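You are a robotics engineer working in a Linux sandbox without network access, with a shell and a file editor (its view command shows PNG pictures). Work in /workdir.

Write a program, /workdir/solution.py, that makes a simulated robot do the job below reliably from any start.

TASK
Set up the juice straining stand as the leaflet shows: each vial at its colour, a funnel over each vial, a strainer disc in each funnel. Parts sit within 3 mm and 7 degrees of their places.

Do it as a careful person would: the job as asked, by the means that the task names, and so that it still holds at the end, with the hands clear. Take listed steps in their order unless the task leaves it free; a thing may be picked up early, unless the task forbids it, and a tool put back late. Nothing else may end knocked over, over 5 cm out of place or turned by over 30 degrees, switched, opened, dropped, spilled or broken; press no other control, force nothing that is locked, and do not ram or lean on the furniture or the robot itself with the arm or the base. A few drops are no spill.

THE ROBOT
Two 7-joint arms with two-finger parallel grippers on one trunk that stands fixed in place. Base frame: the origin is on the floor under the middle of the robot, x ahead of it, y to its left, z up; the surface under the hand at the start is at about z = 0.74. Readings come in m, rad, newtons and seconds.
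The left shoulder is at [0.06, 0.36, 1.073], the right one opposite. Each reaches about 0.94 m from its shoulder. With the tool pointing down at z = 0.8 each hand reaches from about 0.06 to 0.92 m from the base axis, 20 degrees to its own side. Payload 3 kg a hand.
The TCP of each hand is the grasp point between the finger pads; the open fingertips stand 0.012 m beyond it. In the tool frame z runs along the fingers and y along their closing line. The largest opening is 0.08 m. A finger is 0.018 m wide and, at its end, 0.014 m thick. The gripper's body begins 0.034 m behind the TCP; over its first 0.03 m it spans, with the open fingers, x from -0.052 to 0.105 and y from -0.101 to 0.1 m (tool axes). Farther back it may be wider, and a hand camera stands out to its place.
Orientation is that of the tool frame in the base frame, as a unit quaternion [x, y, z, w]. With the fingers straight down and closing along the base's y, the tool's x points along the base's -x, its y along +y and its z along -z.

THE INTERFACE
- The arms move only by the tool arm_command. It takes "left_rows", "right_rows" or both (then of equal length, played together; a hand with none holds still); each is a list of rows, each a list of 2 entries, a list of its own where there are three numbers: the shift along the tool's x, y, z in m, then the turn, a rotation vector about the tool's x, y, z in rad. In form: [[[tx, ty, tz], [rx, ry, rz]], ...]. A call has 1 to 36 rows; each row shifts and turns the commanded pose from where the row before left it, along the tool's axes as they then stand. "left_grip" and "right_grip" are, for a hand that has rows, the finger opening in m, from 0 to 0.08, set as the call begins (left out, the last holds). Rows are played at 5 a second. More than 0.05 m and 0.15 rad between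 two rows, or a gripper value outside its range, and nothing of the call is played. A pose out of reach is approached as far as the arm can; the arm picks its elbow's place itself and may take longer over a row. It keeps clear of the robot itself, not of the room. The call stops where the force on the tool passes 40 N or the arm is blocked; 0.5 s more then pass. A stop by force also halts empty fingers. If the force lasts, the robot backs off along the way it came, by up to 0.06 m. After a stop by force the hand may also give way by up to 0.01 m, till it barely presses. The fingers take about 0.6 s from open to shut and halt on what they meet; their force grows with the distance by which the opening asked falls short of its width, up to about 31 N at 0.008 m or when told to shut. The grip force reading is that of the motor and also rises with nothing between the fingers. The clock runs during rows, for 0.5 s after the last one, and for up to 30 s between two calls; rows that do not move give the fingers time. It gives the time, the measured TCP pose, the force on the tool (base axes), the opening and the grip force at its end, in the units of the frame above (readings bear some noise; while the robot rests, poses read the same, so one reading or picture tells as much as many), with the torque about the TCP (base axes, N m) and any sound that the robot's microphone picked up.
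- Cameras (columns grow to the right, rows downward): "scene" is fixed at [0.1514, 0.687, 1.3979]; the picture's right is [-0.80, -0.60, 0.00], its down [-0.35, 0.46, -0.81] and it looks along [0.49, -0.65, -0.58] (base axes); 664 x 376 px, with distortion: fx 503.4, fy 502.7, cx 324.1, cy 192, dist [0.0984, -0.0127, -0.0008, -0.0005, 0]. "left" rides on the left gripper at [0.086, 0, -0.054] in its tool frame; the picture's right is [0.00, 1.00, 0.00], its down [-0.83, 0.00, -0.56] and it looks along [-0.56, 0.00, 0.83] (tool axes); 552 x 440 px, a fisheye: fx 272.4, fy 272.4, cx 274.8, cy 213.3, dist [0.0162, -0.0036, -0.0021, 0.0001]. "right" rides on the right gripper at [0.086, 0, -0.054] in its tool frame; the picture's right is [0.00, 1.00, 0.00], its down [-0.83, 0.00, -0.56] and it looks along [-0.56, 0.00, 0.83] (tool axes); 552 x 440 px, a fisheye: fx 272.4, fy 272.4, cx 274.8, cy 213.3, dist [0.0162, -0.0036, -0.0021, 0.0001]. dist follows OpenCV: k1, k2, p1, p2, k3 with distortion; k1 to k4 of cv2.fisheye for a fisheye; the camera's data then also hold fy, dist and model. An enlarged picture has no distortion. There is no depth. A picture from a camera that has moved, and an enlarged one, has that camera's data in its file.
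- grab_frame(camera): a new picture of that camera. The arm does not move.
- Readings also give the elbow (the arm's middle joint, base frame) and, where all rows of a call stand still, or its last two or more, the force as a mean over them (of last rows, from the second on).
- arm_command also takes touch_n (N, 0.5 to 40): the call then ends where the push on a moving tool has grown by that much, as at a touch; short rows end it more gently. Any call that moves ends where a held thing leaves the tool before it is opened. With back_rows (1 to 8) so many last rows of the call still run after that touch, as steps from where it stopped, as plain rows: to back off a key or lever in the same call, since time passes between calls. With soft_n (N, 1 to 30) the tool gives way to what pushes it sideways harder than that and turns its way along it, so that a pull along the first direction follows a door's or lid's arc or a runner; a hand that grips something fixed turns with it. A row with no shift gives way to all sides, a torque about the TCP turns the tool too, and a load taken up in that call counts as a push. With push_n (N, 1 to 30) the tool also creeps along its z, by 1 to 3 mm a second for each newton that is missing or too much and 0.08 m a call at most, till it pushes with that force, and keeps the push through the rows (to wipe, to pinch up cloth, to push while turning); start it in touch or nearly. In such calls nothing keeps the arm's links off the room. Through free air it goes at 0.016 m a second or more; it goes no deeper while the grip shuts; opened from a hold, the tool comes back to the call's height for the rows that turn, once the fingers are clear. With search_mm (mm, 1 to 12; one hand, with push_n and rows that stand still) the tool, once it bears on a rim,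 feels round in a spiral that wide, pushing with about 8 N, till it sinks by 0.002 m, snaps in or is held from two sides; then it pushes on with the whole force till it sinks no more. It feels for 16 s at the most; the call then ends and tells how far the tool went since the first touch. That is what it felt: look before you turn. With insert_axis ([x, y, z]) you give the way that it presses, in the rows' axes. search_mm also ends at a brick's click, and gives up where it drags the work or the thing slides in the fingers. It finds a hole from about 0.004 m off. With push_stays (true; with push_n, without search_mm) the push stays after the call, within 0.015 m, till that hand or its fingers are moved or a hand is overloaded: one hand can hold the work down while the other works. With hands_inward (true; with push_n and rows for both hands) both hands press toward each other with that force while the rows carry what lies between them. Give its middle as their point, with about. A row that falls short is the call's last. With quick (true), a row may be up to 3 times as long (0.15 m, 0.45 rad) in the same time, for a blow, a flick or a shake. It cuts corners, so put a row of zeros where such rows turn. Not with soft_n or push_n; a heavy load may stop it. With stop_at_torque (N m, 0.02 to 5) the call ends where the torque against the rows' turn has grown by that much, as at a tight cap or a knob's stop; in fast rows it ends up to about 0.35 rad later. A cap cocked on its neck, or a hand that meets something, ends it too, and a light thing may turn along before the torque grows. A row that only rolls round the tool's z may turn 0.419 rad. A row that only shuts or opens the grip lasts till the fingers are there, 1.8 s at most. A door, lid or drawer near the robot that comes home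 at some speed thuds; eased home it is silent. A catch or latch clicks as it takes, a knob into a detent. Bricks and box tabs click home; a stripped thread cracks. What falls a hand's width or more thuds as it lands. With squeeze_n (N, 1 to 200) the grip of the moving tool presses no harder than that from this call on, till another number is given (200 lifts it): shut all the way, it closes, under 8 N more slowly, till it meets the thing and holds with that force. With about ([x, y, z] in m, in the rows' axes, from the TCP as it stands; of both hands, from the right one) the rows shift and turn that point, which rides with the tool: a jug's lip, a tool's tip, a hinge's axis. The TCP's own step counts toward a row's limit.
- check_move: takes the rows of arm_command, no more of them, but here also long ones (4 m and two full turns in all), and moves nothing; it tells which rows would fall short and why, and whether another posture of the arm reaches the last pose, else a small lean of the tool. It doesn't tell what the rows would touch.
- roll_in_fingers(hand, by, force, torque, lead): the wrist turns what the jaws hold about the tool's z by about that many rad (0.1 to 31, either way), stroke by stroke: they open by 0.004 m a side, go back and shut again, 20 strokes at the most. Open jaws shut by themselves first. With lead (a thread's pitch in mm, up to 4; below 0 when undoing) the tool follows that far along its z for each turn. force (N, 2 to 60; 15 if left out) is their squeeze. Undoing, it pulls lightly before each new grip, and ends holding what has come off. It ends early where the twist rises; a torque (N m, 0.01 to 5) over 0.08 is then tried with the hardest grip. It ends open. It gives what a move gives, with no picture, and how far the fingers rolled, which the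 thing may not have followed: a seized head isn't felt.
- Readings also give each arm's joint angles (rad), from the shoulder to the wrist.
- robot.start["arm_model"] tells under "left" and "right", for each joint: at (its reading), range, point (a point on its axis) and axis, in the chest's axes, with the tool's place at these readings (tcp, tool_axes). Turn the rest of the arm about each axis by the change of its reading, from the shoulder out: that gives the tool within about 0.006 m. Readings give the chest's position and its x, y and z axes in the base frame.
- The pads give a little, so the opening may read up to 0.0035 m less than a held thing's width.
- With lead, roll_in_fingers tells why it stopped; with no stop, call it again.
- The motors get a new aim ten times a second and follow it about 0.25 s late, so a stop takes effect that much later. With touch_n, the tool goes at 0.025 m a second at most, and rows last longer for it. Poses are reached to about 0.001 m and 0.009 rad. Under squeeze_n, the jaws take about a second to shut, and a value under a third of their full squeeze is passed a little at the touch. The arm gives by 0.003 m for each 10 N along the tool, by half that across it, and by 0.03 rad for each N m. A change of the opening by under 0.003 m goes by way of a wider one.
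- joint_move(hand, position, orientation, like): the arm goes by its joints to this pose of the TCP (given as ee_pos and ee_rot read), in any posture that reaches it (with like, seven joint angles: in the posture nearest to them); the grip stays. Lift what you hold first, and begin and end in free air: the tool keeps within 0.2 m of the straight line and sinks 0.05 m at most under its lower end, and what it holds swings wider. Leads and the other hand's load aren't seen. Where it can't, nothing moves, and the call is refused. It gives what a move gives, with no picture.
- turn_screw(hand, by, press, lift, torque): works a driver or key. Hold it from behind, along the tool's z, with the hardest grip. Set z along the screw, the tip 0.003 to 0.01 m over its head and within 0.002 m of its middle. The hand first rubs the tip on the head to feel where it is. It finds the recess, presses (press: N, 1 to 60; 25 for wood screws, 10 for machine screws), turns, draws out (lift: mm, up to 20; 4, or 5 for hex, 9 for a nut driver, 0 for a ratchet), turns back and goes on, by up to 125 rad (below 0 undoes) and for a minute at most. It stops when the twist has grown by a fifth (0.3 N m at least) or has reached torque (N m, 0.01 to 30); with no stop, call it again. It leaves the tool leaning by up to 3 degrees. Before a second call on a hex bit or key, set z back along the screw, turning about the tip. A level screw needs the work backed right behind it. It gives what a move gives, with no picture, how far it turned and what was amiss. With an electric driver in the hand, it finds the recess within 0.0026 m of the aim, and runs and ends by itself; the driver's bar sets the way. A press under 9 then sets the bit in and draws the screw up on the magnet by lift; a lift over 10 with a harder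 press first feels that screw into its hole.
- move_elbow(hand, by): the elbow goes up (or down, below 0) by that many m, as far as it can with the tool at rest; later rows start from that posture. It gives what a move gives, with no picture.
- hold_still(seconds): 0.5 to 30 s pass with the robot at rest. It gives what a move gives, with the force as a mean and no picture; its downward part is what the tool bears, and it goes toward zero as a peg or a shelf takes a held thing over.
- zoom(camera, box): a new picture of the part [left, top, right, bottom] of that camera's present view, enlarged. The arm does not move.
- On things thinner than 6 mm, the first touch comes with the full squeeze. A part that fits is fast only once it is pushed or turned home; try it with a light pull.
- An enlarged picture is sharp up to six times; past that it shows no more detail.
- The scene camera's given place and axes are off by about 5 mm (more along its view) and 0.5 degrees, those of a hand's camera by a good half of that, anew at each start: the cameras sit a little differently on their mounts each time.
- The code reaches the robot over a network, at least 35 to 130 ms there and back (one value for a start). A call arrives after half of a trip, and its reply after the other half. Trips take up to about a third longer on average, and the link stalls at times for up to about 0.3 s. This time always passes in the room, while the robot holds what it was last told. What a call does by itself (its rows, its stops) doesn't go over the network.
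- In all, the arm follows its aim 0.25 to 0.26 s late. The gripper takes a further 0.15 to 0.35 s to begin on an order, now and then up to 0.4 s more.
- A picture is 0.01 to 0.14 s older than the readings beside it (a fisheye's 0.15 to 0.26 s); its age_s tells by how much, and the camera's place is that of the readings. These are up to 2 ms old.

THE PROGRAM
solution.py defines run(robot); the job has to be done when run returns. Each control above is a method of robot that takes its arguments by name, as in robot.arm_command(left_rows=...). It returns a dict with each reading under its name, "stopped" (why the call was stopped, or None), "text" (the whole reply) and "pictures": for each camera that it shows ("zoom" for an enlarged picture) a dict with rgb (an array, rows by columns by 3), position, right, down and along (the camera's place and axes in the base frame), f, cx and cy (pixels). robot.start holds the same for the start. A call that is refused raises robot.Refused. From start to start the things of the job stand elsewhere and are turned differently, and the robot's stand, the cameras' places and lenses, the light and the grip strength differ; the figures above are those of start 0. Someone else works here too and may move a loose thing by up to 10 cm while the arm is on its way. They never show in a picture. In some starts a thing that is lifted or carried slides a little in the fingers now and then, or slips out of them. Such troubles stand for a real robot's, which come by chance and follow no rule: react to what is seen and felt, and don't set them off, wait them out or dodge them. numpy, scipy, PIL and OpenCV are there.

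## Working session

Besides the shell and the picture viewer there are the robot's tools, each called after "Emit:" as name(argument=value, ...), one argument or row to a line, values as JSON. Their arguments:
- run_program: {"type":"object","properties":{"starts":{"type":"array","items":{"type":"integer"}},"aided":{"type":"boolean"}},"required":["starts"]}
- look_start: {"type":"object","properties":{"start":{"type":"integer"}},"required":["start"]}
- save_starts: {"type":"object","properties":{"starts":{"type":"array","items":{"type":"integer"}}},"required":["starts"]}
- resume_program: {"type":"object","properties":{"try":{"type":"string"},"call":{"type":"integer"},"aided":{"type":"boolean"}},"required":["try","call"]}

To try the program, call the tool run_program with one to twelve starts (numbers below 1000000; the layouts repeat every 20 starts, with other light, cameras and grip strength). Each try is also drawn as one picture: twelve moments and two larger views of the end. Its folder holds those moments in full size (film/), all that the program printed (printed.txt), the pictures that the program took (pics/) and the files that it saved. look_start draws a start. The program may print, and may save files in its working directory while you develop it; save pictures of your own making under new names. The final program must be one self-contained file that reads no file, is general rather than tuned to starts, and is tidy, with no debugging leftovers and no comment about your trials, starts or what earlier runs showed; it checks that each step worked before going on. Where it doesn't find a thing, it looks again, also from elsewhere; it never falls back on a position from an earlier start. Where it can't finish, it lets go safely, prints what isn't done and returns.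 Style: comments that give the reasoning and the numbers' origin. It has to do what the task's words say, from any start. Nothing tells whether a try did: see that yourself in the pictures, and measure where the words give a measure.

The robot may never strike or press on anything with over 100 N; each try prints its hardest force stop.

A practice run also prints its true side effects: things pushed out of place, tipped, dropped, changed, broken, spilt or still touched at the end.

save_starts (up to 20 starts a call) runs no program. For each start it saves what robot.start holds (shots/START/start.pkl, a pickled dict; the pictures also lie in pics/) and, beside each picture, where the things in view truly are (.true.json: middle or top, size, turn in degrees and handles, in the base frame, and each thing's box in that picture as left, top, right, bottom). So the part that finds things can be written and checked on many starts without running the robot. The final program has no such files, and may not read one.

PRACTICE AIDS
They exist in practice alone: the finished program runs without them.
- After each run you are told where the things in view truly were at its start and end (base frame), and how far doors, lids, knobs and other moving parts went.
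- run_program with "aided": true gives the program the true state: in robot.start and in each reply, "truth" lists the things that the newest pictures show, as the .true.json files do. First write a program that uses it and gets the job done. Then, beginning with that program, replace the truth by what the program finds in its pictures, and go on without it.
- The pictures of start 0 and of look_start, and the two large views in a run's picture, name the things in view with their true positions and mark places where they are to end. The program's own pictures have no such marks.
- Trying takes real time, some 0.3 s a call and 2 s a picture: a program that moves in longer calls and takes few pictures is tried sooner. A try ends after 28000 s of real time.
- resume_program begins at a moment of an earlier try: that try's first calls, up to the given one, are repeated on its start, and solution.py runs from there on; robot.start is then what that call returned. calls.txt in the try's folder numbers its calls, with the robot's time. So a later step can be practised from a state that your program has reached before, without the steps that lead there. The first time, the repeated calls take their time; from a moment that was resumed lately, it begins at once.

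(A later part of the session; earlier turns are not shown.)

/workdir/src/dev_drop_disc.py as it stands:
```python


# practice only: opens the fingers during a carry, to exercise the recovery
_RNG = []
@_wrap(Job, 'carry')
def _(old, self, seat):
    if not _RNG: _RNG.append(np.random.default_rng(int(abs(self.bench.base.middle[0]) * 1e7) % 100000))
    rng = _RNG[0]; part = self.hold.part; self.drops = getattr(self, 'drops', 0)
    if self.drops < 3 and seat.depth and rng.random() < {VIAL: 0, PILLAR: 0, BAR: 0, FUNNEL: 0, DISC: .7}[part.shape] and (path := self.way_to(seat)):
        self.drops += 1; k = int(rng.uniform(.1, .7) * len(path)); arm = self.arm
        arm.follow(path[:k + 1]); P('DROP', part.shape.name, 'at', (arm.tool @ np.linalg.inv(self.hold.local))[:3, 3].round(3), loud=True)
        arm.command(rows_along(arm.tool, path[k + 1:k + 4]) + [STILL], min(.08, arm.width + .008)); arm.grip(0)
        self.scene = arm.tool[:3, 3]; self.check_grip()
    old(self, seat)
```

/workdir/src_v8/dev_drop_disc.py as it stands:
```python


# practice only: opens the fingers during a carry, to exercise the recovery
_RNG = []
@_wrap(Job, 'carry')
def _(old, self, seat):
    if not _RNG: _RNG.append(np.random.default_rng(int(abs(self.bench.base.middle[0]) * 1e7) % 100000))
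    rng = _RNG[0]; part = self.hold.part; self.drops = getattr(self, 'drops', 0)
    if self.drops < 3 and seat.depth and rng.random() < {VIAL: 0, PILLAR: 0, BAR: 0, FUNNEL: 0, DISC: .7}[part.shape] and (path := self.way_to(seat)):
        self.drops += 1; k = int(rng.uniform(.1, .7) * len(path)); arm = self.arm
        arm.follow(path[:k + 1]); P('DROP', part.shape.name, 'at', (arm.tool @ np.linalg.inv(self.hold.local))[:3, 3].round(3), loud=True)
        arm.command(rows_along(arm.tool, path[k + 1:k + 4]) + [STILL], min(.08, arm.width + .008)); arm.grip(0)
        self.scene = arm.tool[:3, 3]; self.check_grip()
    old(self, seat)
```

Emit:
run_program(
  starts=[161,162,163,164,165,166,167,168,169,171,172,173],
)

```text
start 161: the program ran to its end; ended at 851 s after 521 calls; force stops 0; side effects: none; picture: runs/024_start161/film.png
truly, at the start (base frame, m): pillar middle [0.359, 0.229, 0.786], turned -104.0 degrees; pillar middle [0.264, 0.326, 0.786], turned -76.0 degrees; bridge bar middle [0.268, -0.012, 0.746], turned -95.0 degrees; red vial middle [0.412, 0.353, 0.771], turned 89.0 degrees; filter funnel middle [0.41, -0.264, 0.778], turned -90.0 degrees; strainer disc middle [0.351, -0.231, 0.762], turned -120.0 degrees; yellow vial middle [0.47, 0.25, 0.771], turned -77.0 degrees; filter funnel middle [0.41, -0.32, 0.778], turned -90.0 degrees; strainer disc middle [0.305, -0.309, 0.762], turned -77.0 degrees; green vial middle [0.465, 0.41, 0.771], turned 145.0 degrees; filter funnel middle [0.392, -0.427, 0.768], turned 117.0 degrees; strainer disc middle [0.327, -0.394, 0.762], turned -97.0 degrees; blue vial middle [0.424, 0.282, 0.771], turned 93.0 degrees; filter funnel middle [0.597, -0.335, 0.768], turned 9.0 degrees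; strainer disc middle [0.245, -0.308, 0.762], turned -75.0 degrees; purple vial middle [0.553, 0.269, 0.771], turned 105.0 degrees
truly, at the end (base frame, m): pillar middle [0.409, 0.158, 0.794], turned -104.0 degrees; pillar middle [0.409, -0.159, 0.794], turned -15.0 degrees; bridge bar middle [0.409, -0.001, 0.83], turned -90.0 degrees; red vial middle [0.409, 0.113, 0.779], turned 89.0 degrees; filter funnel middle [0.409, 0.056, 0.836], turned -88.0 degrees; strainer disc middle [0.409, 0.112, 0.862], turned -119.0 degrees; yellow vial middle [0.408, 0.056, 0.779], turned -77.0 degrees; filter funnel middle [0.409, 0.0, 0.836], turned -90.0 degrees; strainer disc middle [0.409, -0.001, 0.862], turned -77.0 degrees; green vial middle [0.408, 0.0, 0.779], turned 144.0 degrees; filter funnel middle [0.409, -0.113, 0.836], turned 117.0 degrees; strainer disc middle [0.409, -0.058, 0.862], turned -69.0 degrees; blue vial middle [0.409, -0.056, 0.779], turned 92.0 degrees; filter funnel middle [0.408, -0.057, 0.836], turned 9.0 degrees; strainer disc middle [0.41, 0.056, 0.862], turned -74.0 degrees; purple vial middle [0.409, -0.113, 0.779], turned 104.0 degrees
372 Taking stock: a funnel is not where it was.
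687 aside disc [ 0.328 -0.395  0.763] lean 0 hd 50 -> disc [ 0.478 -0.481  0.763] lean 0 hd 158 True
746 aside disc [ 0.269 -0.399  0.762] lean 0 hd 24 -> disc [ 0.407 -0.48   0.763] lean 0 hd -154 True
783 inspect 102 104 b(-0.6 -0.4) f(-0.8 -0.5) f(-1.7 0.4) f(-1.3 0.3) f(-1.1 -1.0) f(-0.3 -0.8) d(-1.9 -0.4) d(-2.4 0.4) d(-2.4 0.4) d(-0.5 -1.3) d(-0.0 -0.7)
844 inspect 110 112 b(-0.5 -0.3) f(-0.7 -0.2) f(-0.1 0.6) f(-0.1 -0.0) f(-1.1 -0.8) f(-0.3 -0.5) d(0.0 0.9) d(0.1 0.5) d(-0.6 -0.2) d(-0.6 -1.1) d(-0.0 -0.6)
851 The stand is set up.
851 end real 1121

start 162: the program ran to its end; ended at 835 s after 481 calls; force stops 0; side effects: none; picture: runs/024_start162/film.png
truly, at the start (base frame, m): pillar middle [0.449, 0.362, 0.786], turned -105.0 degrees; pillar middle [0.434, 0.413, 0.786], turned -96.0 degrees; bridge bar middle [0.437, 0.133, 0.746], turned -87.0 degrees; red vial middle [0.547, 0.448, 0.771], turned -78.0 degrees; filter funnel middle [0.56, -0.164, 0.778], turned -90.0 degrees; strainer disc middle [0.455, -0.106, 0.762], turned -96.0 degrees; yellow vial middle [0.708, 0.304, 0.771], turned 132.0 degrees; filter funnel middle [0.56, -0.22, 0.778], turned -90.0 degrees; strainer disc middle [0.505, -0.119, 0.762], turned -90.0 degrees; green vial middle [0.535, 0.508, 0.771], turned -84.0 degrees; filter funnel middle [0.55, -0.349, 0.758], turned -101.0 degrees; strainer disc middle [0.511, -0.413, 0.762], turned 110.0 degrees; blue vial middle [0.559, 0.323, 0.771], turned 37.0 degrees; filter funnel middle [0.705, -0.231, 0.768], turned 70.0 degrees; strainer disc middle [0.392, -0.116, 0.762], turned 31.0 degrees; purple vial middle [0.73, 0.44, 0.771], turned -95.0 degrees
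truly, at the end (base frame, m): pillar middle [0.559, -0.058, 0.794], turned -105.0 degrees; pillar middle [0.559, 0.258, 0.794], turned -97.0 degrees; bridge bar middle [0.559, 0.1, 0.83], turned -90.0 degrees; red vial middle [0.558, 0.212, 0.779], turned -77.0 degrees; filter funnel middle [0.559, 0.155, 0.836], turned -89.0 degrees; strainer disc middle [0.56, 0.212, 0.862], turned -99.0 degrees; yellow vial middle [0.558, 0.157, 0.779], turned 133.0 degrees; filter funnel middle [0.56, 0.099, 0.836], turned -88.0 degrees; strainer disc middle [0.559, 0.043, 0.862], turned -90.0 degrees; green vial middle [0.558, 0.1, 0.779], turned -85.0 degrees; filter funnel middle [0.559, 0.212, 0.836], turned -17.0 degrees; strainer disc middle [0.559, -0.012, 0.862], turned 111.0 degrees; blue vial middle [0.558, 0.044, 0.779], turned 37.0 degrees; filter funnel middle [0.559, 0.043, 0.836], turned 70.0 degrees; strainer disc middle [0.56, 0.155, 0.862], turned 32.0 degrees; purple vial middle [0.558, -0.012, 0.779], turned -96.0 degrees
77 identify funnel [ 0.551 -0.348  0.757] lean 59 hd -95 -> funnel [ 0.551 -0.348  0.758] lean 58 hd -95 0.73 [12, 13, 14] 20s
103 identify vial [0.535 0.508 0.773] lean 1 hd -128 -> vial [0.535 0.508 0.772] lean 1 hd -125 0.64 [15, 16, 17] 3s
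358 Taking stock: a bar is not where it was.
801 inspect 102 104 b(-0.5 0.4) f(-0.1 0.2) f(0.1 -0.3) f(0.5 -0.3) f(0.4 -0.4) f(0.1 1.2) d(0.4 0.3) d(0.8 -0.5) d(0.1 -1.1) d(-0.2 -0.1) d(-1.2 1.7)
827 inspect 106 108 b(-0.3 0.3) f(0.3 -0.0) f(0.2 -0.5) f(0.5 -0.5) f(0.3 -0.5) f(0.0 1.0) d(0.6 0.1) d(0.8 -0.7) d(0.1 -1.3) d(-0.4 -0.2) d(-0.6 0.7)
835 The stand is set up.
835 end real 1118

start 163: the program ran to its end; ended at 833 s after 495 calls; force stops 0; side effects: none; picture: runs/024_start163/film.png
truly, at the start (base frame, m): pillar middle [0.507, 0.237, 0.786], turned -59.0 degrees; pillar middle [0.529, 0.342, 0.786], turned -63.0 degrees; bridge bar middle [0.485, 0.002, 0.746], turned 77.0 degrees; red vial middle [0.5, 0.292, 0.771], turned -33.0 degrees; filter funnel middle [0.61, -0.264, 0.778], turned -90.0 degrees; strainer disc middle [0.501, -0.208, 0.762], turned 94.0 degrees; yellow vial middle [0.65, 0.233, 0.771], turned 18.0 degrees; filter funnel middle [0.61, -0.32, 0.778], turned -90.0 degrees; strainer disc middle [0.529, -0.27, 0.762], turned -112.0 degrees; green vial middle [0.593, 0.371, 0.771], turned 56.0 degrees; filter funnel middle [0.652, -0.471, 0.761], turned -160.0 degrees; strainer disc middle [0.471, -0.49, 0.762], turned 158.0 degrees; blue vial middle [0.651, 0.311, 0.771], turned 133.0 degrees; filter funnel middle [0.67, -0.292, 0.778], turned -90.0 degrees; strainer disc middle [0.522, -0.329, 0.762], turned -74.0 degrees; purple vial middle [0.78, 0.297, 0.771], turned -112.0 degrees
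truly, at the end (base frame, m): pillar middle [0.609, 0.158, 0.794], turned -58.0 degrees; pillar middle [0.609, -0.158, 0.794], turned -64.0 degrees; bridge bar middle [0.608, -0.001, 0.83], turned 90.0 degrees; red vial middle [0.609, 0.112, 0.779], turned -33.0 degrees; filter funnel middle [0.608, -0.001, 0.836], turned -100.0 degrees; strainer disc middle [0.609, 0.113, 0.862], turned 94.0 degrees; yellow vial middle [0.608, 0.055, 0.779], turned 17.0 degrees; filter funnel middle [0.608, 0.056, 0.836], turned -90.0 degrees; strainer disc middle [0.61, 0.056, 0.862], turned -109.0 degrees; green vial middle [0.61, 0.0, 0.779], turned 56.0 degrees; filter funnel middle [0.609, 0.112, 0.836], turned -149.0 degrees; strainer disc middle [0.608, -0.113, 0.862], turned 161.0 degrees; blue vial middle [0.609, -0.056, 0.779], turned 133.0 degrees; filter funnel middle [0.608, -0.057, 0.836], turned -90.0 degrees; strainer disc middle [0.609, -0.001, 0.862], turned -74.0 degrees; purple vial middle [0.609, -0.112, 0.779], turned -112.0 degrees
75 identify funnel [ 0.652 -0.472  0.76 ] lean 87 hd -70 -> funnel [ 0.652 -0.471  0.762] lean 91 hd -70 0.65 [12, 13, 14] 2s
409 aside funnel [ 0.652 -0.471  0.761] lean 91 hd -70 -> funnel [ 0.679 -0.48   0.758] lean 58 hd 1 True
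767 inspect 98 100 b(-0.7 -0.6) f(-1.6 -0.6) f(-1.5 -0.7) f(-1.5 -1.0) f(-1.3 -0.7) f(-1.1 -1.1) d(-1.9 -0.6) d(-2.7 -0.6) d(-2.4 0.3) d(-1.4 -0.2) d(-1.0 0.4)
824 inspect 106 108 b(-0.7 -0.6) f(-0.3 0.4) f(-0.7 0.1) f(-0.9 -0.7) f(-1.3 -0.8) f(-1.1 -1.0) d(-0.6 1.1) d(0.3 0.3) d(-0.2 -0.0) d(-1.6 -0.2) d(-1.0 0.4)
833 The stand is set up.
833 end real 1100

start 164: the program ran to its end; ended at 844 s after 478 calls; force stops 0; side effects: none; picture: runs/024_start164/film.png
truly, at the start (base frame, m): pillar middle [0.496, 0.279, 0.786], turned -63.0 degrees; pillar middle [0.542, 0.282, 0.786], turned -67.0 degrees; bridge bar middle [0.472, 0.071, 0.746], turned -93.0 degrees; red vial middle [0.54, 0.351, 0.771], turned 169.0 degrees; filter funnel middle [0.61, -0.214, 0.778], turned -90.0 degrees; strainer disc middle [0.505, -0.159, 0.762], turned -137.0 degrees; yellow vial middle [0.748, 0.205, 0.771], turned 70.0 degrees; filter funnel middle [0.61, -0.27, 0.778], turned -90.0 degrees; strainer disc middle [0.538, -0.287, 0.762], turned 62.0 degrees; green vial middle [0.673, 0.445, 0.771], turned -166.0 degrees; filter funnel middle [0.608, -0.378, 0.768], turned 132.0 degrees; strainer disc middle [0.482, -0.374, 0.762], turned -41.0 degrees; blue vial middle [0.611, 0.299, 0.771], turned -93.0 degrees; filter funnel middle [0.67, -0.242, 0.778], turned -90.0 degrees; strainer disc middle [0.504, -0.228, 0.762], turned -82.0 degrees; purple vial middle [0.71, 0.317, 0.771], turned 78.0 degrees
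truly, at the end (base frame, m): pillar middle [0.609, 0.208, 0.794], turned -62.0 degrees; pillar middle [0.609, -0.108, 0.794], turned -81.0 degrees; bridge bar middle [0.609, 0.051, 0.83], turned -90.0 degrees; red vial middle [0.609, 0.161, 0.779], turned 168.0 degrees; filter funnel middle [0.608, 0.106, 0.836], turned -88.0 degrees; strainer disc middle [0.609, 0.163, 0.862], turned -136.0 degrees; yellow vial middle [0.608, 0.105, 0.779], turned 70.0 degrees; filter funnel middle [0.609, -0.062, 0.836], turned -89.0 degrees; strainer disc middle [0.609, -0.006, 0.862], turned 63.0 degrees; green vial middle [0.609, 0.049, 0.779], turned -167.0 degrees; filter funnel middle [0.609, 0.05, 0.836], turned 118.0 degrees; strainer disc middle [0.609, 0.105, 0.862], turned -42.0 degrees; blue vial middle [0.609, -0.007, 0.779], turned -97.0 degrees; filter funnel middle [0.609, -0.006, 0.836], turned -74.0 degrees; strainer disc middle [0.61, 0.049, 0.862], turned -77.0 degrees; purple vial middle [0.608, -0.063, 0.779], turned 64.0 degrees
75 identify funnel [ 0.767 -0.346  0.761] lean 88 hd -39 -> funnel [ 0.767 -0.346  0.761] lean 90 hd -39 0.70 [12, 13, 14] 5s
111 identify vial [0.612 0.299 0.772] lean 1 hd -1 -> vial [0.611 0.299 0.771] lean 1 hd -172 0.70 [15, 16, 17] 2s
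803 inspect 99 101 b(-0.9 1.4) f(-1.2 0.2) f(-1.0 0.4) f(0.1 0.4) f(-0.2 0.2) f(-0.8 0.5) d(-2.7 -1.0) d(-0.9 -0.4) d(-0.1 -0.4) d(-0.6 0.2) d(-1.1 1.1)
838 inspect 103 105 b(-0.4 1.1) f(-0.6 1.0) f(-1.1 0.5) f(0.3 0.4) f(-0.1 0.1) f(-0.3 0.2) d(-0.1 1.4) d(-1.0 -0.4) d(-0.1 -0.4) d(-0.5 0.1) d(-0.8 0.8)
844 The stand is set up.
844 end real 1097

start 165: the program ran to its end; ended at 765 s after 485 calls; force stops 0; side effects: none; picture: runs/024_start165/film.png
truly, at the start (base frame, m): pillar middle [0.46, 0.305, 0.786], turned -96.0 degrees; pillar middle [0.39, 0.342, 0.786], turned -96.0 degrees; bridge bar middle [0.422, 0.084, 0.746], turned 77.0 degrees; red vial middle [0.67, 0.412, 0.771], turned 157.0 degrees; filter funnel middle [0.56, -0.214, 0.778], turned -90.0 degrees; strainer disc middle [0.456, -0.134, 0.762], turned -56.0 degrees; yellow vial middle [0.639, 0.25, 0.771], turned 61.0 degrees; filter funnel middle [0.56, -0.27, 0.778], turned -90.0 degrees; strainer disc middle [0.481, -0.228, 0.762], turned 138.0 degrees; green vial middle [0.499, 0.359, 0.771], turned 73.0 degrees; filter funnel middle [0.613, -0.384, 0.768], turned 42.0 degrees; strainer disc middle [0.501, -0.301, 0.762], turned -67.0 degrees; blue vial middle [0.575, 0.279, 0.771], turned -59.0 degrees; filter funnel middle [0.709, -0.16, 0.768], turned -78.0 degrees; strainer disc middle [0.399, -0.202, 0.762], turned 136.0 degrees; purple vial middle [0.706, 0.245, 0.771], turned 35.0 degrees
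truly, at the end (base frame, m): pillar middle [0.559, -0.108, 0.794], turned -96.0 degrees; pillar middle [0.559, 0.208, 0.794], turned -97.0 degrees; bridge bar middle [0.559, 0.049, 0.83], turned 90.0 degrees; red vial middle [0.558, 0.162, 0.779], turned 155.0 degrees; filter funnel middle [0.559, 0.05, 0.836], turned -93.0 degrees; strainer disc middle [0.559, 0.163, 0.862], turned -55.0 degrees; yellow vial middle [0.558, 0.105, 0.779], turned 61.0 degrees; filter funnel middle [0.559, 0.162, 0.836], turned -90.0 degrees; strainer disc middle [0.559, 0.105, 0.862], turned 138.0 degrees; green vial middle [0.559, 0.049, 0.779], turned 72.0 degrees; filter funnel middle [0.559, -0.062, 0.836], turned 43.0 degrees; strainer disc middle [0.559, -0.006, 0.862], turned -70.0 degrees; blue vial middle [0.558, -0.007, 0.779], turned -60.0 degrees; filter funnel middle [0.559, 0.104, 0.836], turned -70.0 degrees; strainer disc middle [0.559, 0.051, 0.862], turned 137.0 degrees; purple vial middle [0.558, -0.063, 0.779], turned 49.0 degrees
693 inspect 93 95 b(0.2 -0.6) f(0.6 -0.9) f(0.0 -1.4) f(-0.6 -0.3) f(-0.4 -0.0) f(-0.6 -0.5) d(0.1 -1.8) d(-0.3 -1.0) d(-2.1 0.2) d(-0.2 0.5) d(-2.1 0.6)
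735 inspect 99 101 b(0.2 -0.7) f(0.6 -1.0) f(0.1 -1.5) f(-0.3 0.1) f(-0.4 0.0) f(0.2 -0.3) d(0.2 -1.9) d(-0.2 -1.0) d(-0.3 1.2) d(-0.1 0.4) d(-0.2 0.1)
758 inspect 103 105 b(0.3 -0.6) f(0.4 0.1) f(0.1 -1.4) f(-0.3 0.1) f(-0.5 -0.0) f(0.2 -0.4) d(0.1 0.9) d(-0.2 -1.0) d(-0.2 1.3) d(-0.1 0.3) d(-0.1 0.1)
765 The stand is set up.
765 end real 1023

start 166: the program ran to its end; ended at 714 s after 433 calls; force stops 0; side effects: none; picture: runs/024_start166/film.png
truly, at the start (base frame, m): pillar middle [0.439, 0.294, 0.786], turned -92.0 degrees; pillar middle [0.441, 0.38, 0.786], turned -102.0 degrees; bridge bar middle [0.436, 0.08, 0.746], turned -97.0 degrees; red vial middle [0.643, 0.251, 0.771], turned 0.0 degrees; filter funnel middle [0.56, -0.214, 0.778], turned -90.0 degrees; strainer disc middle [0.492, -0.182, 0.762], turned -43.0 degrees; yellow vial middle [0.569, 0.289, 0.771], turned -90.0 degrees; filter funnel middle [0.56, -0.27, 0.778], turned -90.0 degrees; strainer disc middle [0.503, -0.251, 0.762], turned -76.0 degrees; green vial middle [0.548, 0.356, 0.771], turned -56.0 degrees; filter funnel middle [0.575, -0.387, 0.768], turned 120.0 degrees; strainer disc middle [0.464, -0.308, 0.762], turned -91.0 degrees; blue vial middle [0.498, 0.293, 0.771], turned -131.0 degrees; filter funnel middle [0.726, -0.193, 0.768], turned -177.0 degrees; strainer disc middle [0.402, -0.135, 0.762], turned 86.0 degrees; purple vial middle [0.639, 0.423, 0.771], turned 40.0 degrees
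truly, at the end (base frame, m): pillar middle [0.559, -0.108, 0.794], turned -92.0 degrees; pillar middle [0.559, 0.208, 0.794], turned -103.0 degrees; bridge bar middle [0.559, 0.049, 0.83], turned -90.0 degrees; red vial middle [0.558, 0.161, 0.779], turned 0.0 degrees; filter funnel middle [0.56, 0.105, 0.836], turned -90.0 degrees; strainer disc middle [0.559, 0.105, 0.862], turned -43.0 degrees; yellow vial middle [0.559, 0.106, 0.779], turned -90.0 degrees; filter funnel middle [0.558, -0.007, 0.836], turned -91.0 degrees; strainer disc middle [0.56, 0.049, 0.862], turned -76.0 degrees; green vial middle [0.558, 0.051, 0.779], turned -56.0 degrees; filter funnel middle [0.559, -0.063, 0.836], turned 122.0 degrees; strainer disc middle [0.559, -0.008, 0.862], turned -91.0 degrees; blue vial middle [0.559, -0.006, 0.779], turned -147.0 degrees; filter funnel middle [0.559, 0.049, 0.836], turned -177.0 degrees; strainer disc middle [0.558, 0.161, 0.862], turned 85.0 degrees; purple vial middle [0.558, -0.062, 0.779], turned 40.0 degrees
73 identify funnel [ 0.661 -0.332  0.758] lean 60 hd 15 -> funnel [ 0.661 -0.332  0.758] lean 60 hd 15 0.73 [12, 13, 14] 4s
705 inspect 95 97 b(-0.3 -0.5) f(-0.9 -0.8) f(0.5 -1.1) f(0.2 -1.2) f(-1.3 -0.8) f(0.2 -1.0) d(-1.3 -0.6) d(-0.7 -0.5) d(0.1 -0.4) d(-0.8 -1.3) d(-0.4 -0.1)
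714 The stand is set up.
714 end real 938

start 167: the program ran to its end; ended at 941 s after 535 calls; force stops 0; side effects: none; picture: runs/024_start167/film.png
truly, at the start (base frame, m): pillar middle [0.537, 0.395, 0.786], turned -111.0 degrees; pillar middle [0.47, 0.351, 0.786], turned -70.0 degrees; bridge bar middle [0.501, 0.107, 0.746], turned -88.0 degrees; red vial middle [0.722, 0.506, 0.771], turned 168.0 degrees; filter funnel middle [0.61, -0.164, 0.778], turned -90.0 degrees; strainer disc middle [0.521, -0.143, 0.762], turned -93.0 degrees; yellow vial middle [0.672, 0.327, 0.771], turned -82.0 degrees; filter funnel middle [0.61, -0.22, 0.778], turned -90.0 degrees; strainer disc middle [0.537, -0.252, 0.762], turned -109.0 degrees; green vial middle [0.506, 0.447, 0.771], turned 81.0 degrees; filter funnel middle [0.61, -0.276, 0.778], turned -90.0 degrees; strainer disc middle [0.497, -0.393, 0.762], turned -144.0 degrees; blue vial middle [0.586, 0.371, 0.771], turned 128.0 degrees; filter funnel middle [0.67, -0.192, 0.778], turned -90.0 degrees; strainer disc middle [0.451, -0.226, 0.762], turned 125.0 degrees; purple vial middle [0.668, 0.468, 0.771], turned -46.0 degrees
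truly, at the end (base frame, m): pillar middle [0.609, 0.258, 0.794], turned -110.0 degrees; pillar middle [0.609, -0.058, 0.794], turned -70.0 degrees; bridge bar middle [0.609, 0.099, 0.83], turned -90.0 degrees; red vial middle [0.609, 0.212, 0.779], turned 66.0 degrees; filter funnel middle [0.61, 0.211, 0.836], turned -107.0 degrees; strainer disc middle [0.611, 0.212, 0.862], turned -94.0 degrees; yellow vial middle [0.608, 0.156, 0.779], turned -82.0 degrees; filter funnel middle [0.608, 0.042, 0.836], turned -98.0 degrees; strainer disc middle [0.608, 0.043, 0.862], turned -108.0 degrees; green vial middle [0.608, 0.101, 0.779], turned 80.0 degrees; filter funnel middle [0.609, 0.154, 0.836], turned -91.0 degrees; strainer disc middle [0.61, 0.154, 0.862], turned -140.0 degrees; blue vial middle [0.608, 0.045, 0.779], turned 127.0 degrees; filter funnel middle [0.609, 0.099, 0.836], turned -91.0 degrees; strainer disc middle [0.608, 0.098, 0.862], turned 126.0 degrees; purple vial middle [0.608, -0.012, 0.779], turned -38.0 degrees
79 aside bar [0.501 0.108 0.752] lean 0 hd 71 -> bar [0.454 0.153 0.752] lean 0 hd 13 True
105 Taking stock: the left hand did not arrive: stopped in row 25 (left hand): the held thing left the tool; the commanded pose is now the measured one.
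152 identify vial [0.62  0.094 0.791] lean 179 hd -175 -> vial [0.621 0.094 0.79 ] lean 179 hd -160 0.70 [19, 20, 21] 2s
152 flipped vial [0.621 0.094 0.79 ] lean 1 hd 20
281 Taking stock: the left hand did not arrive: stopped in row 11 (left hand): the held thing left the tool; the commanded pose is now the measured one.
326 identify vial [0.735 0.491 0.754] lean 89 hd 45 -> vial [0.735 0.491 0.753] lean 89 hd 45 0.85 [39, 40, 41] 1s
934 inspect 112 114 b(-0.4 -0.7) f(0.4 0.1) f(-0.8 -1.1) f(-0.7 -0.3) f(-0.7 -0.9) f(-0.5 -1.3) d(1.0 0.4) d(0.2 -0.8) d(-1.4 -0.8) d(-1.3 -0.3) d(-0.9 -0.4)
941 The stand is set up.
941 end real 1209

start 168: the program ran to its end; ended at 721 s after 438 calls; force stops 0; side effects: none; picture: runs/024_start168/film.png
truly, at the start (base frame, m): pillar middle [0.402, 0.282, 0.786], turned -63.0 degrees; pillar middle [0.451, 0.405, 0.786], turned -61.0 degrees; bridge bar middle [0.443, 0.054, 0.746], turned -99.0 degrees; red vial middle [0.62, 0.291, 0.771], turned -7.0 degrees; filter funnel middle [0.56, -0.214, 0.778], turned -90.0 degrees; strainer disc middle [0.489, -0.182, 0.762], turned -65.0 degrees; yellow vial middle [0.607, 0.343, 0.771], turned 8.0 degrees; filter funnel middle [0.56, -0.27, 0.778], turned -90.0 degrees; strainer disc middle [0.447, -0.279, 0.762], turned -152.0 degrees; green vial middle [0.684, 0.421, 0.771], turned 44.0 degrees; filter funnel middle [0.619, -0.435, 0.768], turned 50.0 degrees; strainer disc middle [0.446, -0.381, 0.762], turned -31.0 degrees; blue vial middle [0.479, 0.323, 0.771], turned -15.0 degrees; filter funnel middle [0.684, -0.246, 0.768], turned -108.0 degrees; strainer disc middle [0.426, -0.159, 0.762], turned 29.0 degrees; purple vial middle [0.664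, 0.23, 0.771], turned 156.0 degrees
truly, at the end (base frame, m): pillar middle [0.559, 0.207, 0.794], turned -63.0 degrees; pillar middle [0.559, -0.109, 0.794], turned -62.0 degrees; bridge bar middle [0.558, 0.05, 0.83], turned -90.0 degrees; red vial middle [0.558, 0.162, 0.779], turned -6.0 degrees; filter funnel middle [0.558, -0.007, 0.836], turned -107.0 degrees; strainer disc middle [0.559, 0.106, 0.862], turned -70.0 degrees; yellow vial middle [0.559, 0.106, 0.779], turned 8.0 degrees; filter funnel middle [0.558, 0.106, 0.836], turned -90.0 degrees; strainer disc middle [0.558, 0.049, 0.862], turned -152.0 degrees; green vial middle [0.558, 0.049, 0.779], turned 44.0 degrees; filter funnel middle [0.558, 0.162, 0.836], turned 51.0 degrees; strainer disc middle [0.559, -0.007, 0.862], turned -30.0 degrees; blue vial middle [0.56, -0.005, 0.779], turned -30.0 degrees; filter funnel middle [0.559, -0.062, 0.836], turned -138.0 degrees; strainer disc middle [0.559, 0.163, 0.862], turned 28.0 degrees; purple vial middle [0.558, -0.062, 0.779], turned 157.0 degrees
688 inspect 92 94 b(-0.9 0.8) f(-1.9 -0.3) f(-1.2 -0.0) f(-1.6 -0.3) f(-0.8 -0.4) f(0.1 0.0) d(-1.9 -0.9) d(-1.0 0.1) d(-1.1 -0.4) d(-0.1 0.1) d(-0.1 0.2)
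714 inspect 96 98 b(-1.0 0.7) f(-1.0 0.5) f(-1.4 -0.2) f(-1.8 -0.4) f(-0.9 -0.6) f(-0.1 -0.2) d(-0.7 1.5) d(-0.8 0.2) d(-1.4 -0.5) d(-0.3 0.0) d(-0.4 0.1)
721 The stand is set up.
721 end real 971

start 169: the program ran to its end; ended at 771 s after 439 calls; force stops 0; side effects: none; picture: runs/024_start169/film.png
truly, at the start (base frame, m): pillar middle [0.484, 0.305, 0.786], turned -102.0 degrees; pillar middle [0.526, 0.409, 0.786], turned -121.0 degrees; bridge bar middle [0.473, 0.071, 0.746], turned -84.0 degrees; red vial middle [0.626, 0.286, 0.771], turned -97.0 degrees; filter funnel middle [0.61, -0.214, 0.778], turned -90.0 degrees; strainer disc middle [0.518, -0.181, 0.762], turned -89.0 degrees; yellow vial middle [0.728, 0.183, 0.771], turned 115.0 degrees; filter funnel middle [0.61, -0.27, 0.778], turned -90.0 degrees; strainer disc middle [0.549, -0.257, 0.762], turned -99.0 degrees; green vial middle [0.456, 0.415, 0.771], turned -40.0 degrees; filter funnel middle [0.621, -0.42, 0.768], turned -105.0 degrees; strainer disc middle [0.51, -0.404, 0.762], turned 146.0 degrees; blue vial middle [0.561, 0.293, 0.771], turned 14.0 degrees; filter funnel middle [0.67, -0.242, 0.778], turned -90.0 degrees; strainer disc middle [0.464, -0.189, 0.762], turned 81.0 degrees; purple vial middle [0.691, 0.449, 0.771], turned -174.0 degrees
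truly, at the end (base frame, m): pillar middle [0.609, -0.108, 0.794], turned -103.0 degrees; pillar middle [0.609, 0.208, 0.794], turned -121.0 degrees; bridge bar middle [0.609, 0.051, 0.83], turned -90.0 degrees; red vial middle [0.608, 0.162, 0.779], turned -97.0 degrees; filter funnel middle [0.609, 0.106, 0.836], turned -89.0 degrees; strainer disc middle [0.61, 0.161, 0.862], turned -90.0 degrees; yellow vial middle [0.608, 0.105, 0.779], turned 115.0 degrees; filter funnel middle [0.609, -0.006, 0.836], turned -89.0 degrees; strainer disc middle [0.61, 0.049, 0.862], turned -99.0 degrees; green vial middle [0.608, 0.049, 0.779], turned -34.0 degrees; filter funnel middle [0.61, 0.05, 0.836], turned -107.0 degrees; strainer disc middle [0.61, -0.063, 0.862], turned 146.0 degrees; blue vial middle [0.608, -0.007, 0.779], turned 13.0 degrees; filter funnel middle [0.61, -0.062, 0.836], turned -105.0 degrees; strainer disc middle [0.609, 0.106, 0.862], turned 80.0 degrees; purple vial middle [0.609, -0.063, 0.779], turned -174.0 degrees
71 identify funnel [ 0.713 -0.358  0.758] lean 58 hd -59 -> funnel [ 0.713 -0.357  0.757] lean 60 hd -59 0.76 [12, 13, 14] 3s
763 inspect 95 97 b(0.1 1.5) f(-0.5 0.6) f(-0.5 0.9) f(0.4 0.4) f(-0.5 0.7) f(1.4 0.1) d(-0.1 -0.2) d(-1.1 0.9) d(0.2 -0.4) d(-0.7 -0.3) d(0.6 -0.4)
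771 The stand is set up.
771 end real 998

start 171: the program ran to its end; ended at 956 s after 538 calls; force stops 0; side effects: none; picture: runs/024_start171/film.png
truly, at the start (base frame, m): pillar middle [0.649, 0.261, 0.786], turned -93.0 degrees; pillar middle [0.485, 0.315, 0.786], turned -92.0 degrees; bridge bar middle [0.511, 0.079, 0.746], turned -91.0 degrees; red vial middle [0.611, 0.326, 0.771], turned 11.0 degrees; filter funnel middle [0.66, -0.214, 0.778], turned -90.0 degrees; strainer disc middle [0.566, -0.192, 0.762], turned 150.0 degrees; yellow vial middle [0.759, 0.252, 0.771], turned -25.0 degrees; filter funnel middle [0.66, -0.27, 0.778], turned -90.0 degrees; strainer disc middle [0.6, -0.275, 0.762], turned 31.0 degrees; green vial middle [0.563, 0.402, 0.771], turned -21.0 degrees; filter funnel middle [0.629, -0.402, 0.768], turned 54.0 degrees; strainer disc middle [0.552, -0.4, 0.762], turned 178.0 degrees; blue vial middle [0.689, 0.36, 0.771], turned 72.0 degrees; filter funnel middle [0.821, -0.273, 0.768], turned 20.0 degrees; strainer disc middle [0.533, -0.129, 0.762], turned 174.0 degrees; purple vial middle [0.648, 0.416, 0.771], turned 120.0 degrees
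truly, at the end (base frame, m): pillar middle [0.659, 0.207, 0.794], turned -93.0 degrees; pillar middle [0.659, -0.109, 0.794], turned -92.0 degrees; bridge bar middle [0.659, 0.049, 0.83], turned -90.0 degrees; red vial middle [0.658, 0.161, 0.779], turned 11.0 degrees; filter funnel middle [0.658, 0.106, 0.836], turned -82.0 degrees; strainer disc middle [0.658, 0.049, 0.862], turned 150.0 degrees; yellow vial middle [0.659, 0.105, 0.779], turned -26.0 degrees; filter funnel middle [0.659, 0.049, 0.836], turned -90.0 degrees; strainer disc middle [0.66, -0.008, 0.862], turned 40.0 degrees; green vial middle [0.658, 0.05, 0.779], turned -13.0 degrees; filter funnel middle [0.659, -0.007, 0.836], turned 54.0 degrees; strainer disc middle [0.659, 0.105, 0.862], turned 177.0 degrees; blue vial middle [0.659, -0.007, 0.779], turned 85.0 degrees; filter funnel middle [0.658, -0.063, 0.836], turned 19.0 degrees; strainer disc middle [0.659, 0.161, 0.862], turned 170.0 degrees; purple vial middle [0.659, -0.063, 0.779], turned 75.0 degrees
82 identify vial [0.563 0.403 0.773] lean 0 hd -100 -> vial [0.563 0.403 0.772] lean 1 hd -146 0.75 [12, 13, 14] 3s
112 identify funnel [ 0.717 -0.412  0.761] lean 88 hd -92 -> funnel [ 0.716 -0.412  0.762] lean 90 hd -91 0.62 [15, 16, 17] 3s
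275 Taking stock: the left hand did not arrive: stopped in row 32 (left hand): the held thing left the tool; the commanded pose is now the measured one.
310 identify vial [ 0.659 -0.057  0.781] lean 10 hd 92 -> vial [ 0.659 -0.068  0.788] lean 152 hd -89 0.46 [38, 39, 40] 3s
310 flipped vial [ 0.659 -0.068  0.788] lean 28 hd 91
318 Taking stock: a vial is not where it was.
352 identify vial [ 0.659 -0.057  0.781] lean 11 hd 89 -> vial [ 0.659 -0.057  0.781] lean 10 hd 84 0.46 [45, 46, 47] 3s
381 aside vial [ 0.659 -0.057  0.781] lean 10 hd 84 -> vial [0.8   0.202 0.771] lean 0 hd -55 True
582 aside funnel [ 0.716 -0.412  0.761] lean 90 hd -91 -> funnel [ 0.728 -0.429  0.758] lean 58 hd 0 True
948 inspect 118 120 b(-0.5 -0.3) f(-0.8 -0.0) f(-1.4 0.5) f(-0.8 -0.1) f(-0.2 -0.4) f(-1.3 -0.3) d(-0.6 -0.9) d(-1.3 -0.8) d(-1.7 -0.0) d(0.0 -1.1) d(-1.0 -0.5)
956 The stand is set up.
956 end real 1178

start 172: the program ran to its end; ended at 763 s after 436 calls; force stops 0; side effects: none; picture: runs/024_start172/film.png
truly, at the start (base frame, m): pillar middle [0.516, 0.292, 0.786], turned -77.0 degrees; pillar middle [0.444, 0.34, 0.786], turned -56.0 degrees; bridge bar middle [0.467, 0.045, 0.746], turned -95.0 degrees; red vial middle [0.6, 0.376, 0.771], turned 24.0 degrees; filter funnel middle [0.61, -0.214, 0.778], turned -90.0 degrees; strainer disc middle [0.555, -0.195, 0.762], turned -96.0 degrees; yellow vial middle [0.725, 0.222, 0.771], turned 8.0 degrees; filter funnel middle [0.61, -0.27, 0.778], turned -90.0 degrees; strainer disc middle [0.552, -0.281, 0.762], turned -70.0 degrees; green vial middle [0.548, 0.479, 0.771], turned -17.0 degrees; filter funnel middle [0.61, -0.326, 0.778], turned -90.0 degrees; strainer disc middle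 [0.457, -0.349, 0.762], turned 50.0 degrees; blue vial middle [0.693, 0.27, 0.771], turned 177.0 degrees; filter funnel middle [0.801, -0.216, 0.768], turned -124.0 degrees; strainer disc middle [0.451, -0.213, 0.762], turned 112.0 degrees; purple vial middle [0.58, 0.31, 0.771], turned 142.0 degrees
truly, at the end (base frame, m): pillar middle [0.609, -0.108, 0.794], turned -76.0 degrees; pillar middle [0.609, 0.208, 0.794], turned -56.0 degrees; bridge bar middle [0.608, 0.049, 0.83], turned -90.0 degrees; red vial middle [0.609, 0.161, 0.779], turned 9.0 degrees; filter funnel middle [0.608, 0.104, 0.836], turned -91.0 degrees; strainer disc middle [0.608, -0.063, 0.862], turned -95.0 degrees; yellow vial middle [0.609, 0.105, 0.779], turned 24.0 degrees; filter funnel middle [0.608, 0.049, 0.836], turned -90.0 degrees; strainer disc middle [0.608, 0.104, 0.862], turned -71.0 degrees; green vial middle [0.608, 0.049, 0.779], turned -16.0 degrees; filter funnel middle [0.609, -0.007, 0.836], turned -90.0 degrees; strainer disc middle [0.61, -0.006, 0.862], turned 50.0 degrees; blue vial middle [0.609, -0.007, 0.779], turned -168.0 degrees; filter funnel middle [0.607, -0.064, 0.836], turned -124.0 degrees; strainer disc middle [0.608, 0.161, 0.862], turned 110.0 degrees; purple vial middle [0.608, -0.063, 0.779], turned 141.0 degrees
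79 identify vial [0.549 0.481 0.771] lean 1 hd 8 -> vial [0.548 0.48  0.772] lean 0 hd -79 0.78 [12, 13, 14] 1s
754 inspect 95 97 b(-1.0 -0.5) f(-1.9 -0.9) f(-1.2 -1.1) f(-1.1 -0.7) f(-0.1 -0.4) f(-1.4 -1.0) d(-1.1 -0.2) d(-1.2 -0.9) d(-1.3 -0.6) d(0.3 0.4) d(-1.5 -0.1)
763 The stand is set up.
763 end real 991

start 173: the program ran to its end; ended at 994 s after 565 calls; force stops 0; side effects: none; picture: runs/024_start173/film.png
truly, at the start (base frame, m): pillar middle [0.572, 0.217, 0.786], turned -73.0 degrees; pillar middle [0.498, 0.354, 0.786], turned -98.0 degrees; bridge bar middle [0.77, 0.162, 0.746], turned -92.0 degrees; red vial middle [0.624, 0.385, 0.771], turned -157.0 degrees; filter funnel middle [0.656, -0.162, 0.761], turned 6.0 degrees; strainer disc middle [0.549, -0.085, 0.762], turned 96.0 degrees; yellow vial middle [0.689, 0.28, 0.771], turned -117.0 degrees; filter funnel middle [0.66, -0.27, 0.778], turned -90.0 degrees; strainer disc middle [0.518, -0.145, 0.762], turned -98.0 degrees; green vial middle [0.678, 0.567, 0.771], turned 33.0 degrees; filter funnel middle [0.706, -0.407, 0.768], turned 92.0 degrees; strainer disc middle [0.604, -0.363, 0.762], turned 37.0 degrees; blue vial middle [0.514, 0.283, 0.771], turned 143.0 degrees; filter funnel middle [0.773, -0.205, 0.757], turned -88.0 degrees; strainer disc middle [0.542, -0.234, 0.762], turned -86.0 degrees; purple vial middle [0.678, 0.344, 0.771], turned -178.0 degrees
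truly, at the end (base frame, m): pillar middle [0.659, 0.208, 0.794], turned -72.0 degrees; pillar middle [0.659, -0.108, 0.794], turned -97.0 degrees; bridge bar middle [0.66, 0.049, 0.83], turned -90.0 degrees; red vial middle [0.658, 0.162, 0.779], turned -157.0 degrees; filter funnel middle [0.659, 0.106, 0.836], turned 18.0 degrees; strainer disc middle [0.658, 0.106, 0.862], turned 101.0 degrees; yellow vial middle [0.658, 0.106, 0.779], turned -118.0 degrees; filter funnel middle [0.66, 0.049, 0.836], turned -92.0 degrees; strainer disc middle [0.659, 0.162, 0.862], turned -115.0 degrees; green vial middle [0.658, 0.049, 0.779], turned 33.0 degrees; filter funnel middle [0.659, -0.006, 0.836], turned 92.0 degrees; strainer disc middle [0.66, -0.062, 0.862], turned 36.0 degrees; blue vial middle [0.659, -0.006, 0.779], turned 142.0 degrees; filter funnel middle [0.659, 0.161, 0.836], turned -103.0 degrees; strainer disc middle [0.66, -0.005, 0.862], turned -87.0 degrees; purple vial middle [0.658, -0.062, 0.779], turned -169.0 degrees
84 identify funnel [ 0.657 -0.163  0.761] lean 49 hd 87 -> funnel [ 0.656 -0.162  0.76 ] lean 47 hd 86 0.68 [12, 13, 14] 13s
108 identify funnel [ 0.774 -0.205  0.757] lean 60 hd 2 -> funnel [ 0.774 -0.204  0.756] lean 60 hd 2 0.66 [15, 16, 17] 8s
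108 aside bar [0.771 0.162 0.752] lean 0 hd -71 -> bar [0.771 0.162 0.752] lean 0 hd -71 False
149 aside funnel [ 0.656 -0.162  0.762] lean 47 hd 86 -> funnel [ 0.661 -0.217  0.778] lean 0 hd -12 True
268 Taking stock: the left hand did not arrive: stopped in row 16 (left hand): the held thing left the tool; the commanded pose is now the measured one.
325 identify vial [0.672 0.202 0.792] lean 1 hd -39 -> vial [0.672 0.203 0.791] lean 179 hd 83 0.76 [37, 38, 39] 3s
325 flipped vial [0.672 0.203 0.791] lean 1 hd -97
464 aside bar [0.771 0.162 0.752] lean 0 hd -68 -> bar [0.771 0.162 0.752] lean 0 hd -68 False
518 push bar [0.771 0.162 0.752] lean 0 hd -68 True
768 Taking stock: a disc is not where it was.
962 inspect 116 118 b(0.2 -0.0) f(0.4 0.3) f(-0.5 0.9) f(-0.1 0.7) f(0.1 0.7) f(1.5 0.6) d(-0.3 0.4) d(-1.2 1.0) d(-0.7 1.9) d(0.5 1.7) d(0.7 0.8)
986 inspect 120 122 b(0.0 -0.1) f(0.2 0.1) f(-0.7 0.7) f(0.2 -0.3) f(-0.1 0.7) f(1.2 0.7) d(-0.6 0.4) d(-1.4 1.0) d(-0.2 -1.0) d(0.3 1.6) d(0.6 0.9)
994 The stand is set up.
994 end real 1228
```

View /workdir/start0/pics/000_scene.png

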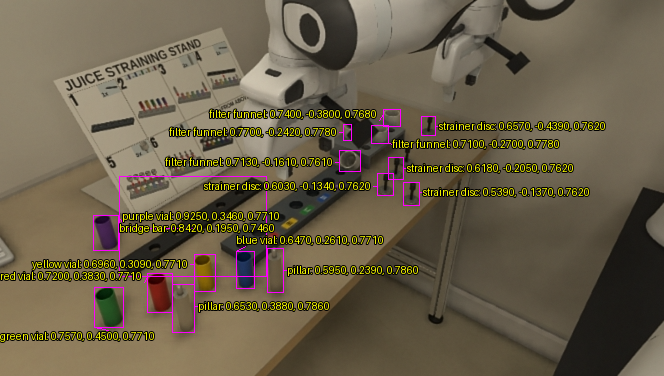

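```bash
cd /workdir; grep -h "STOP" runs/024*/dbg.txt | cut -c1-170; grep -h -c spiral runs/024*/dbg.txt | xargs; grep -h sound runs/024*/dbg.txt | cut -c9-100 | sort | uniq -c; grep -v refit runs/024_start171/dbg.txt | awk '$1>=270 && $1<=400' | cut -c1-190 | grep -v '^  *vial'
```

```text
 105.1   STOP left [ 0.609 -0.001  0.877] stopped in row 25 (left hand): the held thing left the tool; the commanded pose is now the measured one [ 0.709  0.569 -0.14   1
 280.9   STOP left [0.668 0.362 0.831] stopped in row 11 (left hand): the held thing left the tool; the commanded pose is now the measured one [ 0.063  0.532 -0.068  1.99
 275.1   STOP left [ 0.659 -0.062  0.836] stopped in row 32 (left hand): the held thing left the tool; the commanded pose is now the measured one [ 0.67   0.859 -0.073  1
 268.2   STOP left [0.666 0.106 0.891] stopped in row 16 (left hand): the held thing left the tool; the commanded pose is now the measured one [ 0.476  0.543 -0.091  1.78
0 0 1 1 0 0 1 0 1 0 0 0
 275.1   STOP left [ 0.659 -0.062  0.836] stopped in row 32 (left hand): the held thing left the tool; the commanded pose is now the measured one [ 0.67   0.859 -0.073  1.388  0.073  0.897  
 275.1 Taking stock: the left hand did not arrive: stopped in row 32 (left hand): the held thing left the tool; the commanded pose is now the measured one.
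 293.8 suspects (True,) 2s views [35, 36, 37] 
 309.5 identify vial [ 0.659 -0.057  0.781] lean 10 hd 92 -> vial [ 0.659 -0.068  0.788] lean 152 hd -89 0.46 [38, 39, 40] 3s
 309.5 flipped vial [ 0.659 -0.068  0.788] lean 28 hd 91
 309.5 admit vial [ 0.659 -0.068  0.788] lean 28 hd 91 True hue -50 
 309.5 found; lack [] base [0.6586 0.0506 0.761 ] rack True leaflet True real 427
 309.5 plan vial [ 0.659 -0.068  0.788] lean 28 hd 91 left gap 12 -89/-10>-135/18 to [ 0.659 -0.061  0.748] draw (-0.0 2.8 13.3) 2s
 317.8 Taking stock: a vial is not where it was.
 336.0 suspects (True,) 2s views [42, 43, 44] 
 351.5 identify vial [ 0.659 -0.057  0.781] lean 11 hd 89 -> vial [ 0.659 -0.057  0.781] lean 10 hd 84 0.46 [45, 46, 47] 3s
 351.5 admit vial [ 0.659 -0.057  0.781] lean 10 hd 84 True hue -55 
 351.5 found; lack [] base [0.6586 0.0508 0.761 ] rack True leaflet True real 472
 351.5 aside? vial [ 0.659 -0.057  0.781] lean 10 hd 84
 351.5 plan vial [ 0.659 -0.057  0.781] lean 10 hd 84 left gap 12 -120/1>-150/10 to [0.798 0.201 0.74 ] draw (0.0 0.0 0.0) 3s
 364.7   feel 6 (0.1 0.3 -0.2) 6mr F [0.0, 0.2, -0.5] w 0.0401 
 370.9   held view 49 sc 0.78 slip (-1.0 0.6 0.3) [ 0.3 -0.6  0.1] w 0.0271
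 372.5   feel 4 (1.2 -0.8 0.1) 5mr F [-0.2, -0.3, 0.4] w 0.0271 
 378.4   feel 3 (0.7 0.0 10.1) 3mr F [-0.2, 0.3, -0.4] w 0.0271 the force on the tool changed by as much as 
 381.3 placed vial (2.0 1.6 -0.0) view 50
 381.3 aside vial [ 0.659 -0.057  0.781] lean 10 hd 84 -> vial [0.8   0.202 0.771] lean 0 hd -55 True
 381.3 plan vial [0.8   0.202 0.771] lean 0 hd -55 left gap 12 -150/10>-135/10 to [ 0.659 -0.062  0.748] draw (0.0 0.0 0.0) 0s
 387.1   feel 6 (-0.0 -0.4 0.6) 3mr F [0.1, 0.0, 0.5] w 0.0404 
 393.5   held view 52 sc 0.70 slip (-0.5 0.6 -0.2) [-0.2 -0.  -0. ] w 0.0273
 395.5   feel 4 (-0.1 -1.0 -0.3) 4mr F [-0.3, -0.5, -0.5] w 0.0273 
```

```bash
cd /workdir && cp -r src src_v9
```

```text
(no output)
```

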